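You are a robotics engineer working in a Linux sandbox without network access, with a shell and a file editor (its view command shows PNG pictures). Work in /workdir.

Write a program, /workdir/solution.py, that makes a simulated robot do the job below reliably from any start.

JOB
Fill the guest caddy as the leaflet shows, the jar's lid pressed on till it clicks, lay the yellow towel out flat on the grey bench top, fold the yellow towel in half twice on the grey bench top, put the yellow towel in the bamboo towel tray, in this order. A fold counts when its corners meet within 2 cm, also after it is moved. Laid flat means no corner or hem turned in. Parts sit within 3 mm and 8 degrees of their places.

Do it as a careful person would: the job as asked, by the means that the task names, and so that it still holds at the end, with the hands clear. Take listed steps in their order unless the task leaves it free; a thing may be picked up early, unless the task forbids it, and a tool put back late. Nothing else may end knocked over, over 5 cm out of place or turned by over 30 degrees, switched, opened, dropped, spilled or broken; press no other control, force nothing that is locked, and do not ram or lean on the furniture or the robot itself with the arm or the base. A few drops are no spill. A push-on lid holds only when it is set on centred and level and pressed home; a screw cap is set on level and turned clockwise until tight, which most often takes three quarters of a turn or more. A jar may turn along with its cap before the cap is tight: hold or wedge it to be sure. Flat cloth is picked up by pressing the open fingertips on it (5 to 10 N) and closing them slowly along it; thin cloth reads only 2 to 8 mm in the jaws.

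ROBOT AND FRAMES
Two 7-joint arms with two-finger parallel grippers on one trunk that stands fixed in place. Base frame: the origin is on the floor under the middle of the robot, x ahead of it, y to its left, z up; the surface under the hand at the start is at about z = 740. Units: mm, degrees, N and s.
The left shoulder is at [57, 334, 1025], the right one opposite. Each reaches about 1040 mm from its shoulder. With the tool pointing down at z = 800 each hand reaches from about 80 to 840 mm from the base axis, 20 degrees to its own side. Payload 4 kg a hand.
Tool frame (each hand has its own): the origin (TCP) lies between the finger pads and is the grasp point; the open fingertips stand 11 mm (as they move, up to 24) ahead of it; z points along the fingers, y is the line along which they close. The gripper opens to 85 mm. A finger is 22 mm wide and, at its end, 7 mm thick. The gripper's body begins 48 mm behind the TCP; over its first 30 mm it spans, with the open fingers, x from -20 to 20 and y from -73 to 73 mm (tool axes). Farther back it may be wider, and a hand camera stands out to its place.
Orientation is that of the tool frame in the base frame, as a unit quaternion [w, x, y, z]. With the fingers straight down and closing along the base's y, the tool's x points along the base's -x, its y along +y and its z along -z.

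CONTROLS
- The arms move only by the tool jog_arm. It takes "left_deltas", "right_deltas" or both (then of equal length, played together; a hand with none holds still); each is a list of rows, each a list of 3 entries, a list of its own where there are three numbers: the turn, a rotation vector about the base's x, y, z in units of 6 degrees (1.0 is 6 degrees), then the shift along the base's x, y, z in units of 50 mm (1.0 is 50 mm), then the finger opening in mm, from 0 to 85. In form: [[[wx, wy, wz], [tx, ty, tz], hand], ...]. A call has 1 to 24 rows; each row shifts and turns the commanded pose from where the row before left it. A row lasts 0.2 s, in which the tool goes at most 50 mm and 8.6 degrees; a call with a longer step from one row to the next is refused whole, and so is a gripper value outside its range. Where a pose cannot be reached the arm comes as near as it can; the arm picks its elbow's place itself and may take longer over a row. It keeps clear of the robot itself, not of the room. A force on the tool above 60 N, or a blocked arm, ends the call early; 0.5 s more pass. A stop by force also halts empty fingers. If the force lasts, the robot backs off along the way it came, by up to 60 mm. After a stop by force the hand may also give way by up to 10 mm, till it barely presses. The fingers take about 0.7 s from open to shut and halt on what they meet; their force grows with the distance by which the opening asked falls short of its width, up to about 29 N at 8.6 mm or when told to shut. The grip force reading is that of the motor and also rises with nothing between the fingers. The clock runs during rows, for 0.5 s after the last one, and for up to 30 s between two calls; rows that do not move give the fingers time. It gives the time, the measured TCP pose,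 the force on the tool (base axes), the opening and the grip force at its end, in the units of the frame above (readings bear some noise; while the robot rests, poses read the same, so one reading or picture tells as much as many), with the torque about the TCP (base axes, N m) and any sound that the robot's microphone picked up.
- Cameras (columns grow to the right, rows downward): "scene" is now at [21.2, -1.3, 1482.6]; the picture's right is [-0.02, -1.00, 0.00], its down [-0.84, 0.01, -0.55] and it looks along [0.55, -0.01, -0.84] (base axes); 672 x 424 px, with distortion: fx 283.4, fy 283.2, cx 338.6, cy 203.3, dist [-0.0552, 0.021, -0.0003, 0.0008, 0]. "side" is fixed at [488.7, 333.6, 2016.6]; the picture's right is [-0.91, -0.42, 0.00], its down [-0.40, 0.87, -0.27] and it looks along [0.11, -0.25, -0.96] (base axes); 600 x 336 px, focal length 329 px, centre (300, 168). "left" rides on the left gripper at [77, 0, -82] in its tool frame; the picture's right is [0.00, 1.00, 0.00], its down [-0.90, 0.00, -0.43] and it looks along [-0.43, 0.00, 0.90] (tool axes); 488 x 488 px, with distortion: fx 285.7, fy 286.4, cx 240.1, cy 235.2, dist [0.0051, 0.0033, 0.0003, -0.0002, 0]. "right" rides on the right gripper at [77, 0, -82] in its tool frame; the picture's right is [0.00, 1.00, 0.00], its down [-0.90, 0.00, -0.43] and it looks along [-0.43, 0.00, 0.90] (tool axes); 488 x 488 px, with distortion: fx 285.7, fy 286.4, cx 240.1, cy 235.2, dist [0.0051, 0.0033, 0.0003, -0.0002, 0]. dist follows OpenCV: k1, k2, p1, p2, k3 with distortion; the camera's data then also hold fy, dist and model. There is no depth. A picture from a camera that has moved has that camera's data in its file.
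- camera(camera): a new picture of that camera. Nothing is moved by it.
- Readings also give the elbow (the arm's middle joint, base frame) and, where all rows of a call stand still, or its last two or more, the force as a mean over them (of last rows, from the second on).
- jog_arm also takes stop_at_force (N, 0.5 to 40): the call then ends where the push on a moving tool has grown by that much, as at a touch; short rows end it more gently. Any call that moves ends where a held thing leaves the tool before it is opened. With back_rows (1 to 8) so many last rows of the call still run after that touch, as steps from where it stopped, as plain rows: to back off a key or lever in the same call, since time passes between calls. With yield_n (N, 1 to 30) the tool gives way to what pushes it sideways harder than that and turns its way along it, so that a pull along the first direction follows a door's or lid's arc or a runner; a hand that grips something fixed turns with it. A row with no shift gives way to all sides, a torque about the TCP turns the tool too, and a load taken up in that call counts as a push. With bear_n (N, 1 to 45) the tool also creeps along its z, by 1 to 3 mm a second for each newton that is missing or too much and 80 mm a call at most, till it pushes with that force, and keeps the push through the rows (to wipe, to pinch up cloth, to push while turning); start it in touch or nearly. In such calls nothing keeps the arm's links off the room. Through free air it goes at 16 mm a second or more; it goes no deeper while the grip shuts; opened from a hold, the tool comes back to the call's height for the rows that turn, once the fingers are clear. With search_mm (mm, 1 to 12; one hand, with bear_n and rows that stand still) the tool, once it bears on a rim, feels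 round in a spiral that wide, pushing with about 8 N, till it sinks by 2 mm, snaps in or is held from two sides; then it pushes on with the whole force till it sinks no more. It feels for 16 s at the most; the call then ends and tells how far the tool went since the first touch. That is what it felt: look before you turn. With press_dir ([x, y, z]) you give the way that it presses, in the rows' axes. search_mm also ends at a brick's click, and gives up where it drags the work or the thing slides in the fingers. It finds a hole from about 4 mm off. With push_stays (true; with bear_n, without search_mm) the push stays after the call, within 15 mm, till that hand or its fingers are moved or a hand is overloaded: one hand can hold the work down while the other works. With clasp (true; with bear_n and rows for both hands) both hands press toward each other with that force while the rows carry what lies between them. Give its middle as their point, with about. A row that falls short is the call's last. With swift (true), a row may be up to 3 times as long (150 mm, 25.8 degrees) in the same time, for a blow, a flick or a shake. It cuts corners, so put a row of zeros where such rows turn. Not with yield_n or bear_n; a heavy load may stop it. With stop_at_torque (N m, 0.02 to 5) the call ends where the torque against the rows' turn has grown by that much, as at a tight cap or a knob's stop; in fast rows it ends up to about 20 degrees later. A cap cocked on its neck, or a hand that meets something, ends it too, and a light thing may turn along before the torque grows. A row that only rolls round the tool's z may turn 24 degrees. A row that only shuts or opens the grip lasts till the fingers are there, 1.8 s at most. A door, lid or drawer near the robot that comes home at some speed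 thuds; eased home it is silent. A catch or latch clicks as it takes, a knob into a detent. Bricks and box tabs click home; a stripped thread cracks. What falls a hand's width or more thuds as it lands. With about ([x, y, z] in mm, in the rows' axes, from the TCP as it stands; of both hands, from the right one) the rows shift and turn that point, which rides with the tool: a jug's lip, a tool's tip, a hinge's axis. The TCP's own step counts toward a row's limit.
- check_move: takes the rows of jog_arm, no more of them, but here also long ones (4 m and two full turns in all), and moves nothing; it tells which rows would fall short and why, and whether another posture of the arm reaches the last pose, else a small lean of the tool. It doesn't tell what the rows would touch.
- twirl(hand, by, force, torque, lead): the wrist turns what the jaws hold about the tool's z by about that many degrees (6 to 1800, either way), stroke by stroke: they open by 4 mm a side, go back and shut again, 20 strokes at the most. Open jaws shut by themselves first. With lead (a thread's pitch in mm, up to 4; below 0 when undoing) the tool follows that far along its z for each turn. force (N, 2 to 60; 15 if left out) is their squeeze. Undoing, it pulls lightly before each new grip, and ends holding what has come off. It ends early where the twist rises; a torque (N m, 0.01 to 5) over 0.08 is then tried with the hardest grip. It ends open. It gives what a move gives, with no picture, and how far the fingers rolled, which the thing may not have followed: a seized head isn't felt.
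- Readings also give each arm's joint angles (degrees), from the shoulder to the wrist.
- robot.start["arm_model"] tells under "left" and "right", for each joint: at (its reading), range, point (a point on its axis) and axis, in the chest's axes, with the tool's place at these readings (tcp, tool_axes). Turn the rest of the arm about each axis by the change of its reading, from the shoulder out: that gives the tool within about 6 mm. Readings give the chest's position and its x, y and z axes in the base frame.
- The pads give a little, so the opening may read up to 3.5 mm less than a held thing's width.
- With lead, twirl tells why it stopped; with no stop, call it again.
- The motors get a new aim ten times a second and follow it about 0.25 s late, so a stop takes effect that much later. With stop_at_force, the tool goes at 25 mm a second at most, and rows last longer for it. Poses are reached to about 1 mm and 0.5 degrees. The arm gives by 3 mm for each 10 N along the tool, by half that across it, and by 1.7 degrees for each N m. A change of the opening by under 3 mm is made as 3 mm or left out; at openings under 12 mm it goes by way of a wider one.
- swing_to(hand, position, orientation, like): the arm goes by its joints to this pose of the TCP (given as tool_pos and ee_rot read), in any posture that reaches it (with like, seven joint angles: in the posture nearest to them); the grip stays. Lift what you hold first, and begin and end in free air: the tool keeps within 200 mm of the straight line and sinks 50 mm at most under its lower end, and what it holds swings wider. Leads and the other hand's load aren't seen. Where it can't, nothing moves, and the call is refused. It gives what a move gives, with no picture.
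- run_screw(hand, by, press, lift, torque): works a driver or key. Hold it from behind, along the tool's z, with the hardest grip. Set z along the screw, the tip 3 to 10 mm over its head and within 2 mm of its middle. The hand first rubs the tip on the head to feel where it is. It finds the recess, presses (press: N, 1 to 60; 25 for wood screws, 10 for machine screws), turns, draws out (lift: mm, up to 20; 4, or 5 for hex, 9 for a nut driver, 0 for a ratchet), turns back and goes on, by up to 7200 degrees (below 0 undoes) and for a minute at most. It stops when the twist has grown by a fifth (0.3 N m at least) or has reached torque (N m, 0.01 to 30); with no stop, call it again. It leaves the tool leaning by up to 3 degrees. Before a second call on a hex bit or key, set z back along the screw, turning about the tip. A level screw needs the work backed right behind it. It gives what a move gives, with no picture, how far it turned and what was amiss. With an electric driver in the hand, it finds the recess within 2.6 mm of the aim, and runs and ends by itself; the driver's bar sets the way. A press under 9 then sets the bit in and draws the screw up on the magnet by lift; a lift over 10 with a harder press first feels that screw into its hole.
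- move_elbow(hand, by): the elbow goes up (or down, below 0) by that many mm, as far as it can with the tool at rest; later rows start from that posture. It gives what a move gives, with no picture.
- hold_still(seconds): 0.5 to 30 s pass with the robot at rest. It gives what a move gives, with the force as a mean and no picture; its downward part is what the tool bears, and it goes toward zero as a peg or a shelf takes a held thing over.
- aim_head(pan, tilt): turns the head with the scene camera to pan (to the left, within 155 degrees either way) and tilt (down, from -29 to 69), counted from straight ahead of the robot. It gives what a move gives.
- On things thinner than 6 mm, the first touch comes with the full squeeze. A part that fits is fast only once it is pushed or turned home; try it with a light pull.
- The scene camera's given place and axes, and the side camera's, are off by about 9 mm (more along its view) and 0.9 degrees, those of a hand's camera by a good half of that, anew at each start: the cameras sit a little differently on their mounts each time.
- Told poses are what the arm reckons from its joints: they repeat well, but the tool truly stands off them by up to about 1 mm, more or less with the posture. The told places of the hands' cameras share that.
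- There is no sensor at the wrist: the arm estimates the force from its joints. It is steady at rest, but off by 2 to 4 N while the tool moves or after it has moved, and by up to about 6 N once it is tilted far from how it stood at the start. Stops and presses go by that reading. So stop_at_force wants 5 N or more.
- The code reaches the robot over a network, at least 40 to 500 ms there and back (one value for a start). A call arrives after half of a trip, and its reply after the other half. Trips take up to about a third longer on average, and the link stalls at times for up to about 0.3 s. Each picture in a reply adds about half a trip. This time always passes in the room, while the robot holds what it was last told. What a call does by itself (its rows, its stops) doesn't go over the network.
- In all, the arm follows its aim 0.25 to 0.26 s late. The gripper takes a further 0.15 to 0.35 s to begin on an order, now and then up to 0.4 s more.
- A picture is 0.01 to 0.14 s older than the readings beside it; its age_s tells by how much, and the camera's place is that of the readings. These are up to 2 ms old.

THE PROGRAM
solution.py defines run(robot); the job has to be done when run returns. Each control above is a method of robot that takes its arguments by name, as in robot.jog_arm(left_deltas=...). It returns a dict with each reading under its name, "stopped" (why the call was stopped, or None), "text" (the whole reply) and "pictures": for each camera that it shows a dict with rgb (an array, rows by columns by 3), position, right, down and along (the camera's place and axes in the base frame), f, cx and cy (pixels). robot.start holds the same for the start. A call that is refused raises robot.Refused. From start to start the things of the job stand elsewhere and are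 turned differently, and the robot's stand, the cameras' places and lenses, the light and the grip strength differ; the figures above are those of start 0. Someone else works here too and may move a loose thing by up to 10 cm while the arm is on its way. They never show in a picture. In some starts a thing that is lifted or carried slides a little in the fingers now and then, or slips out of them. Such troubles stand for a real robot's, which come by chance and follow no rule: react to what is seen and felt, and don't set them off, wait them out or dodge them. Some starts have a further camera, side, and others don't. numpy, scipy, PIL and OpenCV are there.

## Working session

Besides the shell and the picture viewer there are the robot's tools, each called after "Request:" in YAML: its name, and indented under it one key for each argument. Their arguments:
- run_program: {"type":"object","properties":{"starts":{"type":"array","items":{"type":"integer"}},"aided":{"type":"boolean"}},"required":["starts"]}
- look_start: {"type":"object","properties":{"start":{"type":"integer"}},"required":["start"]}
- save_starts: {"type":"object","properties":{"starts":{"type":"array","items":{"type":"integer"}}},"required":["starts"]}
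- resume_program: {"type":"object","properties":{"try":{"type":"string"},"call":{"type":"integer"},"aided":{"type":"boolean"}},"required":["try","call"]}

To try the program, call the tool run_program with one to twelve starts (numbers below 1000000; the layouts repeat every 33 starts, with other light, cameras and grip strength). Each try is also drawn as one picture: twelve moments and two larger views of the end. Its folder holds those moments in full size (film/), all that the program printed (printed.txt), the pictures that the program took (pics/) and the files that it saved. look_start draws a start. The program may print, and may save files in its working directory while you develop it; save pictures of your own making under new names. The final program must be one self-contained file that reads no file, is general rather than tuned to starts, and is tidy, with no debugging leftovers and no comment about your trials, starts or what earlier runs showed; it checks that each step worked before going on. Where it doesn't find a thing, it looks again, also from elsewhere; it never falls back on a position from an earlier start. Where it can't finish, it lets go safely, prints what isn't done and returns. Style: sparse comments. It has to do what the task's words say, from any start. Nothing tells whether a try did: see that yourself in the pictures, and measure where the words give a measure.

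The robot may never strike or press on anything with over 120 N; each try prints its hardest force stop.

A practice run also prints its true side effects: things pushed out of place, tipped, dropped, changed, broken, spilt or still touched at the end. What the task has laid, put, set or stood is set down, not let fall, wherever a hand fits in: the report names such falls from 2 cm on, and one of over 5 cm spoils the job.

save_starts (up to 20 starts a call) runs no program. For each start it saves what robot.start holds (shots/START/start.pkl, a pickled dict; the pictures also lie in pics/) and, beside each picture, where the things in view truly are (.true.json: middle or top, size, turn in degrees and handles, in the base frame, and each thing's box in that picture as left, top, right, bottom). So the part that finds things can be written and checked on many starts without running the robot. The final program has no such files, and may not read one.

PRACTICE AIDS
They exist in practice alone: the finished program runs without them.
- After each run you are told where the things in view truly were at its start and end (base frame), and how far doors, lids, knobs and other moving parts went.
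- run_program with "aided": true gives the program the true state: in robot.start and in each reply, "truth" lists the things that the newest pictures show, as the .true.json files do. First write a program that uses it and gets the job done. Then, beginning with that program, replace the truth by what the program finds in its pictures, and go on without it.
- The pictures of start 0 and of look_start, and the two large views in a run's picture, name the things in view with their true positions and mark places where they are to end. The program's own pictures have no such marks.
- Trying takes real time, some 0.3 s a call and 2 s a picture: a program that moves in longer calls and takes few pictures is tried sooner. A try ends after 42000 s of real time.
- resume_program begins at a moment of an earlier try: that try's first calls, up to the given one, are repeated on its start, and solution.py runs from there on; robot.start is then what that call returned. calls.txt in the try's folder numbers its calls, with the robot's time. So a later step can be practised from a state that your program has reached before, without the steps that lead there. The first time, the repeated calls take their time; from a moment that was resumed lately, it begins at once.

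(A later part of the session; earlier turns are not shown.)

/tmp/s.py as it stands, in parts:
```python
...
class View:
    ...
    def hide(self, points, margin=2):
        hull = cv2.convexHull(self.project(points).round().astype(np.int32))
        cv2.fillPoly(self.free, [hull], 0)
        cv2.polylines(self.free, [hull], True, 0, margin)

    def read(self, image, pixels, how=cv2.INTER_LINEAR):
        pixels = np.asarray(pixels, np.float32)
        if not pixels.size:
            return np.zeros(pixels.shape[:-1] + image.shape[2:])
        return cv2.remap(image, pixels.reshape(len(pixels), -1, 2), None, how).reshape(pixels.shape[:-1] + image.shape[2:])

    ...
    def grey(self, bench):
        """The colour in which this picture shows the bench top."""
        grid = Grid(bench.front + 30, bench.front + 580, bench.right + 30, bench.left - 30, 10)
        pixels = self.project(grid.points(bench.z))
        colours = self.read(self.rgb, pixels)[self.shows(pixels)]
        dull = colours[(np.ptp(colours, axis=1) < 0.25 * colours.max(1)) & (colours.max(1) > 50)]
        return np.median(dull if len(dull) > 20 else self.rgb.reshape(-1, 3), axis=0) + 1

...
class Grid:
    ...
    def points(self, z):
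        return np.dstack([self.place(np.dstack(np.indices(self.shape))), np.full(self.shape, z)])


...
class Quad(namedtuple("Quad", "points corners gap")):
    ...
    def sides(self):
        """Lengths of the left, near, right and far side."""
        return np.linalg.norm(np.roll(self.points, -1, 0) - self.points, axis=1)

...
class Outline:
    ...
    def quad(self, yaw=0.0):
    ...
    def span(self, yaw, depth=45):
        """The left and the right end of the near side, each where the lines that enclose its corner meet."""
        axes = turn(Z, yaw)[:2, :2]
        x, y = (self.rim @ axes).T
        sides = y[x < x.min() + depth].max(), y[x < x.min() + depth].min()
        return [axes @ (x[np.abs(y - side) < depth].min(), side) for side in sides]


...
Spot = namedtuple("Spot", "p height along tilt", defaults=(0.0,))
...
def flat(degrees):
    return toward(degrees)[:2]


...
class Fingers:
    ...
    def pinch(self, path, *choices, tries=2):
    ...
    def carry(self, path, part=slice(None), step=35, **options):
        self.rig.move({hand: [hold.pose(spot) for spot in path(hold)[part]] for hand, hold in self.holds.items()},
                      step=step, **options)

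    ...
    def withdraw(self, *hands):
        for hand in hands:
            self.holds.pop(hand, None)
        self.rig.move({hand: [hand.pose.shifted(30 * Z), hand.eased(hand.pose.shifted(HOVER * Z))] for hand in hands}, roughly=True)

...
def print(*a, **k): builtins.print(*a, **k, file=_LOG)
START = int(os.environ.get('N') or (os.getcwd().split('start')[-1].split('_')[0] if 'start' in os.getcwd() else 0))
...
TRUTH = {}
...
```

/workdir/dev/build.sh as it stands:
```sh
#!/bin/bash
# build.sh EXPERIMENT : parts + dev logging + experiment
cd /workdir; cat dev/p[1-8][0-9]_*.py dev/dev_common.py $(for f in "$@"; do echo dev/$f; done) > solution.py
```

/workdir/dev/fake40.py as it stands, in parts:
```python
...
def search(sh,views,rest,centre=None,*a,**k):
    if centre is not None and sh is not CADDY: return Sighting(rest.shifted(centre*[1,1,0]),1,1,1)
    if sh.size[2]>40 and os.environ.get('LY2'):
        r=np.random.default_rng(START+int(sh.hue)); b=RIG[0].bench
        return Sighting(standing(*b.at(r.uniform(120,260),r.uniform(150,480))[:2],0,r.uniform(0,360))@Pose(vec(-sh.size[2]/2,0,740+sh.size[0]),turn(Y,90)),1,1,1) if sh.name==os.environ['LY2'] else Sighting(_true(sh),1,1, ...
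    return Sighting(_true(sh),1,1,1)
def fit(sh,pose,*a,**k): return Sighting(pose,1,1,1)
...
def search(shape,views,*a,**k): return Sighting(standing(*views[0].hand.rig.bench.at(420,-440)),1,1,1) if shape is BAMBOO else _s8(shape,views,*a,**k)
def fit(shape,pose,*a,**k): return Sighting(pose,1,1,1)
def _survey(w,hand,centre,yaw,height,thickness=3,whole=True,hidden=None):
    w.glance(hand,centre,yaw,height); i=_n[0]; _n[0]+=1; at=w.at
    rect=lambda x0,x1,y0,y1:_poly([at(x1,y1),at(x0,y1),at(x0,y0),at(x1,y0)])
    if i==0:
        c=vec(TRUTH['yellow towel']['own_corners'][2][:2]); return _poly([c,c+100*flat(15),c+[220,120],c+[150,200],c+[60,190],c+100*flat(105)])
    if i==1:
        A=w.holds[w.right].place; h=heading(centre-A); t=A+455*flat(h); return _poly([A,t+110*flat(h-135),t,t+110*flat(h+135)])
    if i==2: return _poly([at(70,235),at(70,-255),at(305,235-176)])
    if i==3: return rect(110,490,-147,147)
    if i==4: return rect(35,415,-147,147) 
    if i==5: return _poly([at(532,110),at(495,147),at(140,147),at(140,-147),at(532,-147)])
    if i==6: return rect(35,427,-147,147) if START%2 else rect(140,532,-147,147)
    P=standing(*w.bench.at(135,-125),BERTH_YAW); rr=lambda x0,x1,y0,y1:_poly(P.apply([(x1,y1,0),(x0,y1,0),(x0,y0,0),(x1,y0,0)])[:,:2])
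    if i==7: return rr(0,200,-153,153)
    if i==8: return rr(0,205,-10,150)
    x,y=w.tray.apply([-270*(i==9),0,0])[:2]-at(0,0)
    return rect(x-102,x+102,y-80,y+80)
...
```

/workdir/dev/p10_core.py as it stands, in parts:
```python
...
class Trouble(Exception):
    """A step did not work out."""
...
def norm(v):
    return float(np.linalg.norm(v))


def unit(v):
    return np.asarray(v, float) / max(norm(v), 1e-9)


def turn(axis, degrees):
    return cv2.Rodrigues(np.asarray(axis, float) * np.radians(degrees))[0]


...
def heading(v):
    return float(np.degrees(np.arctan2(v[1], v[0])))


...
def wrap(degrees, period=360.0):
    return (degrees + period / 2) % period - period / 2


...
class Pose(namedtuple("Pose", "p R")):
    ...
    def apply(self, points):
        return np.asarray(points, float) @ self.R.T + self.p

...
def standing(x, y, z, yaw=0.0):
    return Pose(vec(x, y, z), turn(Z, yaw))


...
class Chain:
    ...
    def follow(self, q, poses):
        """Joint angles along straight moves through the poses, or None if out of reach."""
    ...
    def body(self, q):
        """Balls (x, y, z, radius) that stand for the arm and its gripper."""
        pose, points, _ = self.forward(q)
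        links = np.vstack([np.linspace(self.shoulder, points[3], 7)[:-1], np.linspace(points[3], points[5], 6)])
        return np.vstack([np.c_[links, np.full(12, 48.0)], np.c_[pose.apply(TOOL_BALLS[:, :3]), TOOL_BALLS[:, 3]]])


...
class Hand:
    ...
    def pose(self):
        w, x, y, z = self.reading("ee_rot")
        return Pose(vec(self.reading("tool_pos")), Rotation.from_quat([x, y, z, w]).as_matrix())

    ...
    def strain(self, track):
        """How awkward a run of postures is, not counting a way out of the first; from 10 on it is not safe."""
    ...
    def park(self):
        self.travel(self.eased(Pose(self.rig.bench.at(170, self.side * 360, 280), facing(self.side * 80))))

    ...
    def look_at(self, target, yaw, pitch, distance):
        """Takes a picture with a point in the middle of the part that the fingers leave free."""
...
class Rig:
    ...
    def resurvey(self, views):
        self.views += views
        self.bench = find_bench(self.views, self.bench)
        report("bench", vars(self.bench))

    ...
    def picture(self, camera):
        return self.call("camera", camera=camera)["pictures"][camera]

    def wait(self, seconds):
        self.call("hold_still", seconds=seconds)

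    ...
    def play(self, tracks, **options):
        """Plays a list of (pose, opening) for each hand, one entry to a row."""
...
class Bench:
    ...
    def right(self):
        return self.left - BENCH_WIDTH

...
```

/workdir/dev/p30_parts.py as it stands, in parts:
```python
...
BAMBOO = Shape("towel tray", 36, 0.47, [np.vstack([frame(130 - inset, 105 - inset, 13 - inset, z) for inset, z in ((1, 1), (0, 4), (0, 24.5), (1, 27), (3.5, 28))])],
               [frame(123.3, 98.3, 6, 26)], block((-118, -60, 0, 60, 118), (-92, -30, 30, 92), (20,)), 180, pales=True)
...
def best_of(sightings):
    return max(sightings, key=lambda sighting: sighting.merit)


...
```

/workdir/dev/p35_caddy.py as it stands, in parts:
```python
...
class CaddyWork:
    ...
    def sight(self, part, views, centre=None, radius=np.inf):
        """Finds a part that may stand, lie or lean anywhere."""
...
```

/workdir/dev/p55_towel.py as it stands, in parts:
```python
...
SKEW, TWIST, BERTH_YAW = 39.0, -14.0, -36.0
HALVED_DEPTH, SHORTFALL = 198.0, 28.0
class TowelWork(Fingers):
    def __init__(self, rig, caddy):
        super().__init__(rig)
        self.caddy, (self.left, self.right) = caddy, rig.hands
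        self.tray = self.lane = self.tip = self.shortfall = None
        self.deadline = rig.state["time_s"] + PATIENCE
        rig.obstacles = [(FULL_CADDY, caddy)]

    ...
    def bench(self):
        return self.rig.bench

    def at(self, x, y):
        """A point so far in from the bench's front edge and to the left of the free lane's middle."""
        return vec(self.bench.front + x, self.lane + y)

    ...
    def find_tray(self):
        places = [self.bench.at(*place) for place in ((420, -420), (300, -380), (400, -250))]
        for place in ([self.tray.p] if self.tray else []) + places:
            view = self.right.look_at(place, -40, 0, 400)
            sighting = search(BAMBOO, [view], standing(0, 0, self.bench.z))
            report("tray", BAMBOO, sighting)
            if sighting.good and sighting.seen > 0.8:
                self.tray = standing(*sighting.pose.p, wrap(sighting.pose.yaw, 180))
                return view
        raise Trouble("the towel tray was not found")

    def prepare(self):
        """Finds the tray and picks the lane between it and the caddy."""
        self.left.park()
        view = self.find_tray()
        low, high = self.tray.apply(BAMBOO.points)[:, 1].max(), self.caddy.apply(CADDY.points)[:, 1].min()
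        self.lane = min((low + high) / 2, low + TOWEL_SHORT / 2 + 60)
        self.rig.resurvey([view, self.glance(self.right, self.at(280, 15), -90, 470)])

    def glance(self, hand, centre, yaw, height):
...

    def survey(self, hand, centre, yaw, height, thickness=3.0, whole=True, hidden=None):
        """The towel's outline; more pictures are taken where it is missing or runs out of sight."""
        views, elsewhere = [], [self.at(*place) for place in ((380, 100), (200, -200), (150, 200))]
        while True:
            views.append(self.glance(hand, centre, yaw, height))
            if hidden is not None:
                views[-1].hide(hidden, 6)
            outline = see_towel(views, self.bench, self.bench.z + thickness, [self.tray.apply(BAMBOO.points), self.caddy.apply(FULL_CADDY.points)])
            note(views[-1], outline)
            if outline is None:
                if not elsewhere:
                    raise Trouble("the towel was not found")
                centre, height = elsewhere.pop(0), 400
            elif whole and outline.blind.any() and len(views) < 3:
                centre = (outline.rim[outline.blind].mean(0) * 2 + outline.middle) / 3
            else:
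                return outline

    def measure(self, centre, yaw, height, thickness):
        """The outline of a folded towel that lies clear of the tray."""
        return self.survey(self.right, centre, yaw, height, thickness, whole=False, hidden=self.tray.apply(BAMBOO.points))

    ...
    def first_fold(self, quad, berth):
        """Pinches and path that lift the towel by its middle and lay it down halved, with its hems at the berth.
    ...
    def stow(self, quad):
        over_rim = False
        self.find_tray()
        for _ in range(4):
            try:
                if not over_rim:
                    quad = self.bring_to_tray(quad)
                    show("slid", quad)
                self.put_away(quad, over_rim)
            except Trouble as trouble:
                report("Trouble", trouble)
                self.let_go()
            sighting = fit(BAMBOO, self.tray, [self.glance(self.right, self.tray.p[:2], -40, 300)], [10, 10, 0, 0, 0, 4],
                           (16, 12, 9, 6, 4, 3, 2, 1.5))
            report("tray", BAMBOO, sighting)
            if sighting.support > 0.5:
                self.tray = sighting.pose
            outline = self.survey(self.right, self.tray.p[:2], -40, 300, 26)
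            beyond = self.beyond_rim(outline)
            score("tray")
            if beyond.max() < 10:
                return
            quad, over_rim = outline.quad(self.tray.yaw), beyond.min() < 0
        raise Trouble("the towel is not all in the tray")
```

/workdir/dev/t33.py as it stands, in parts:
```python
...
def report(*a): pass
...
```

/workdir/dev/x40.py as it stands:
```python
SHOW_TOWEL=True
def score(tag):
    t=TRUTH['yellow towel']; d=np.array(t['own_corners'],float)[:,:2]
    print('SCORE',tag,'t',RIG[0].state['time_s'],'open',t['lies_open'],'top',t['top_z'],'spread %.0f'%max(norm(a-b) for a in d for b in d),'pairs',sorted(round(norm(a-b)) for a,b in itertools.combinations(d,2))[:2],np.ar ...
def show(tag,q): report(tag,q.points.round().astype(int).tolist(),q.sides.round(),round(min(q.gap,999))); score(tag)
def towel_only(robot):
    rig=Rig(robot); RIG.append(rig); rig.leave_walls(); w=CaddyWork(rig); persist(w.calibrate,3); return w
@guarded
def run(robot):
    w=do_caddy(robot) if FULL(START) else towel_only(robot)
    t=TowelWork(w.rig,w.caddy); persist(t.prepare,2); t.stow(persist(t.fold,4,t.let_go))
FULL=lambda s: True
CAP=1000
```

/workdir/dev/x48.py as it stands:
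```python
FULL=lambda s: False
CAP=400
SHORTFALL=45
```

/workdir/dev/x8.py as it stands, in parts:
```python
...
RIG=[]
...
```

```bash
cd /workdir; cp dev/p55_towel.py dev/old10_p55.py; python3 - <<'E'
p='dev/p55_towel.py'; s=open(p).read()
def rep(a,b):
    global s
    assert s.count(a)==1,(s.count(a),a); s=s.replace(a,b)
rep("""        self.tray = self.lane = self.tip = self.shortfall = None
""","""        self.tray = self.tip = self.shortfall = None
        self.lane = rig.bench.middle - 130
""")
rep("""            view = self.right.look_at(place, -40, 0, 400)
            sighting = search(BAMBOO, [view], standing(0, 0, self.bench.z))
            report("tray", BAMBOO, sighting)
            if sighting.good and sighting.seen > 0.8:
                self.tray = standing(*sighting.pose.p, wrap(sighting.pose.yaw, 180))
                return view
""","""            views = [self.right.look_at(place, -40, 0, 400), self.glance(self.right, self.at(280, 15), -90, 470)]
            sighting = search(BAMBOO, views, standing(0, 0, self.bench.z))
            if self.tray:
                sighting = best_of([sighting, fit(BAMBOO, self.tray, views)])
            report("tray", BAMBOO, sighting)
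            if sighting.good and sighting.seen > 0.7:
                self.tray = standing(*sighting.pose.p, wrap(sighting.pose.yaw, 180))
                return views
""")
rep("""        view = self.find_tray()
""","""        self.rig.resurvey(self.find_tray())
""")
rep("""        self.rig.resurvey([view, self.glance(self.right, self.at(280, 15), -90, 470)])
""","")
rep("""whole=True, hidden=None):
        \"\"\"The towel's outline; more pictures are taken where it is missing or runs out of sight.\"\"\"
""","""whole=True, glare=240):
        \"\"\"The towel's outline; more pictures are taken where it is missing or runs out of sight.

        Where the bench shows brighter than glare, the tray would pass for the towel and is left out.\"\"\"
""")
rep("""            if hidden is not None:
                views[-1].hide(hidden, 6)
""","""            if views[-1].grey(self.bench).max() > glare:
                views[-1].hide(self.tray.apply(BAMBOO.points), 6)
""")
rep("whole=False, hidden=self.tray.apply(BAMBOO.points))","whole=False, glare=0)")
rep("outline = self.survey(self.right, self.tray.p[:2], -40, 300, 26)","outline = self.survey(self.right, self.tray.p[:2], -40, 300, 26, glare=np.inf)")
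open(p,'w').write(s)
p='dev/fake40.py'; s=open(p).read(); s=s.replace("whole=True,hidden=None","whole=True,glare=0"); open(p,'w').write(s)
E
cat > dev/x51.py <<'E'
MOCK='V' in os.environ
IX=[0,3,2,1]
def offsets(tag,cams=('scene',)):
    for c in cams: RIG[0].picture(c)
    if MOCK: return np.array([10.,0,0])
    f=np.array(TRUTH['yellow towel']['own_corners'],float)[IX]; ac=unit((f[0]-f[3])*[1,1,0]); A=np.array([[ac[1],-ac[0],0],ac,Z]); l,r=A@(f[1]-f[0]),A@(f[2]-f[3])
    print('OFFS',tag,'L %+.1f %+.1f %+.1f R %+.1f %+.1f %+.1f'%(*l,*r),'w',round(norm(f[0]-f[3])),round(norm(f[1]-f[2])),'yaw %.1f'%(heading(ac)-90-BERTH_YAW),'top',TRUTH['yellow towel']['top_z'],'n',RIG[0].n)
    return np.array([(l[1]+r[1])/2,l[0],r[0]])
BASE=dict(drift=0,tl=65,tr=65,lag=14,wl=-14,wr=-14,dz=0,slack=0)
LEVELS=dict(drift=(0,0,60,110),tl=(30,65),tr=(30,65),lag=(2,14,26),wl=(-34,-14,6),wr=(-34,-14,6),dz=(-25,0,0,25),slack=(0,0,8))
def landing(berth,half,v):
    stations=((-25,205,1,1,0),(-25,175,1,1,0),(35,160,1,6/14,0),(75,140,1,0,.2),(115,85,.5,0,.6),(177,14,0,0,1),(197,22,0,0,1),(217,60,0,0,1),(140,130,.5,0,.6),(50,225,1,.6,0))
    def path(hold):
        s=hold.hand.side; T,W=(v['tl'],v['wl']) if s>0 else (v['tr'],v['wr'])
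        return [Spot(berth.apply([a,v['drift']*(d-.5),0])[:2]+s*(half-v['slack']/2)*flat(berth.yaw+l*v['lag']+90),h+t*s*v['dz']/2+(h>200)*abs(v['dz'])/2,berth.yaw+l*v['lag']+W,35+t*(T-35)) for a,h,t,l,d in stations]
    return path
def feasible(w,path):
    B=[]
    for hand,hold in w.holds.items():
        poses=[hold.pose(s) for s in path(hold)]; tr=hand.chain.follow(hand.joints,poses)
        if tr is None or hand.strain(tr)>7: return False
        B.append([hand.chain.body(q) for q in hand.chain.stations(hand.joints,poses)])
    return min(map(apart,*B))>12
def halve(w,quad):
    if not MOCK:
        c=np.array(TRUTH['yellow towel']['own_corners'],float)[:,:2]; IX[:]=[int(np.linalg.norm(c-p,axis=1).argmin()) for p in quad.points]
    berth = standing(*w.bench.at(135, -125), BERTH_YAW); rig=w.rig; rng=np.random.default_rng(START)
    pinches,path=w.first_fold(quad,berth); half=norm(quad.points[:2].mean(0)-quad.points[2:].mean(0))/2-14.5
    w.pinch(path,pinches); w.carry(path,slice(4),step=30)
    v=dict(BASE); land=landing(berth,half,v); seen=[]; N=8; global CAP; CAP+=160
    for k in range(N):
        rig.wait(1); w.carry(land,slice(1,6),step=16)
        o=offsets('laid %d %s'%(k,list(v.values())),('left','right') if k in(0,3,N-1) else ('scene',)); seen.append((abs(o[0]-14)+max(0,np.abs(o[1:]).max()-6)/2,k,v))
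        if k==N-1: break
        late=rng.choice(['drift','yawp','yawm','pull','half','tiltl'])
        def moved(hold,i=5,dy=0,dx=0,yaw=0,tilt=0):
            s=land(hold)[i]; c=berth.apply([177,v['drift']/2,0])[:2]
            return s._replace(p=c+turn(Z,yaw)[:2,:2]@(s.p-c)+berth.R[:2,:2]@[dx,dy],along=s.along+yaw,tilt=s.tilt+tilt)
        act={'drift':lambda h:[moved(h,dy=50)],'yawp':lambda h:[moved(h,yaw=10)],'yawm':lambda h:[moved(h,yaw=-10)],'pull':lambda h:[moved(h,dx=40)],
             'half':lambda h:[moved(h,4),moved(h,4,dy=50),moved(h,dy=50)],'tiltl':lambda h:[moved(h,tilt=-30*(h.hand.side>0))]}[late]
        if feasible(w,act): w.carry(act,step=12); offsets('late %d %s'%(k,late))
        old=land
        for i in range(31):
            v=min(seen,key=lambda s:s[:2])[2] if k==N-2 and i==0 else {key:int(rng.choice(l)) for key,l in LEVELS.items()} if i<30 and k<N-2 else dict(BASE)
            land=landing(berth,half,v); up=lambda hold:[old(hold)[8],land(hold)[9],land(hold)[0]]
            if feasible(w,lambda hold:up(hold)+land(hold)[1:9]): break
        print('draws',i); w.carry(up,step=30)
    rig.play({hand: [(hand.pose, 24)] for hand in pinches})
    w.carry(land,slice(6,8),step=15); w.withdraw(*pinches); w.left.park()
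    outline = w.measure(berth.apply([95, v['drift']/3, 0])[:2], BERTH_YAW - 90, 330, 7); offsets('free',())
    halved = outline.quad(BERTH_YAW); end, start = outline.span(halved.yaw)
    show("fold1", halved); report("span", end, start, round(norm(end - start), 1), quad.sides[1::2])
    if np.abs(halved.sides[::2] - HALVED_DEPTH - 4).max() > 35: raise Trouble("the first fold went wrong")
    return end,start
TowelWork.halve=halve
FULL=lambda s: s%33 in (16,31)
CAP=420+480*FULL(START)
E
dev/build.sh x8.py x40.py x48.py x51.py; time dev/mockall.sh fake40.py 3 16; grep -hE 'LIMIT|ARMS|Error|Trouble|done|draws|tray' /tmp/mock_3.txt /tmp/mock_16.txt | cut -c1-150 | head -50
```

```text
  > tray towel tray [ 630. -500.  754.] yaw 0.0 q 1.00 1.00 1.00 err [0. 0. 0.] tilt 0 |
draws 0
draws 1
draws 0
draws 2
draws 0
draws 0
draws 0
  > tray towel tray [ 630. -500.  754.] yaw 0.0 q 1.00 1.00 1.00 err [0. 0. 0.] tilt 0 |
  > tray towel tray [ 630. -500.  754.] yaw 0.0 q 1.00 1.00 1.00 err [0. 0. 0.] tilt 0 |
  > in tray [-102.  -80.] [102.  80.]
SCORE tray t 0.0 open 0.26 top 812.0 spread 256 pairs [62, 125] [[684, -70, 744], [633, -192, 748], [611, -315, 744], [739, -98, 785]]
  > tray towel tray [ 680. -550.  754.] yaw 0.0 q 1.00 1.00 1.00 err [0. 0. 8.] tilt None |
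draws 0
draws 0
draws 0
draws 0
draws 0
draws 0
draws 0
   !!!!! ARMS 24
   !!!!! ARMS 25
   !!!!! ARMS 25
   !!!!! ARMS 23
   !!!!! ARMS 18
  > tray towel tray [ 680. -550.  754.] yaw 0.0 q 1.00 1.00 1.00 err [0. 0. 8.] tilt None |
  > tray towel tray [ 680. -550.  754.] yaw 0.0 q 1.00 1.00 1.00 err [0. 0. 8.] tilt None |
  > in tray [-102.  -80.] [102.  80.]
SCORE tray t 0.0 open 0.26 top 799.0 spread 262 pairs [104, 128] [[676, -97, 746], [591, -193, 759], [571, -324, 746], [766, -149, 763]]
real	0m45.798s
user	1m28.721s
sys	0m0.343s
```

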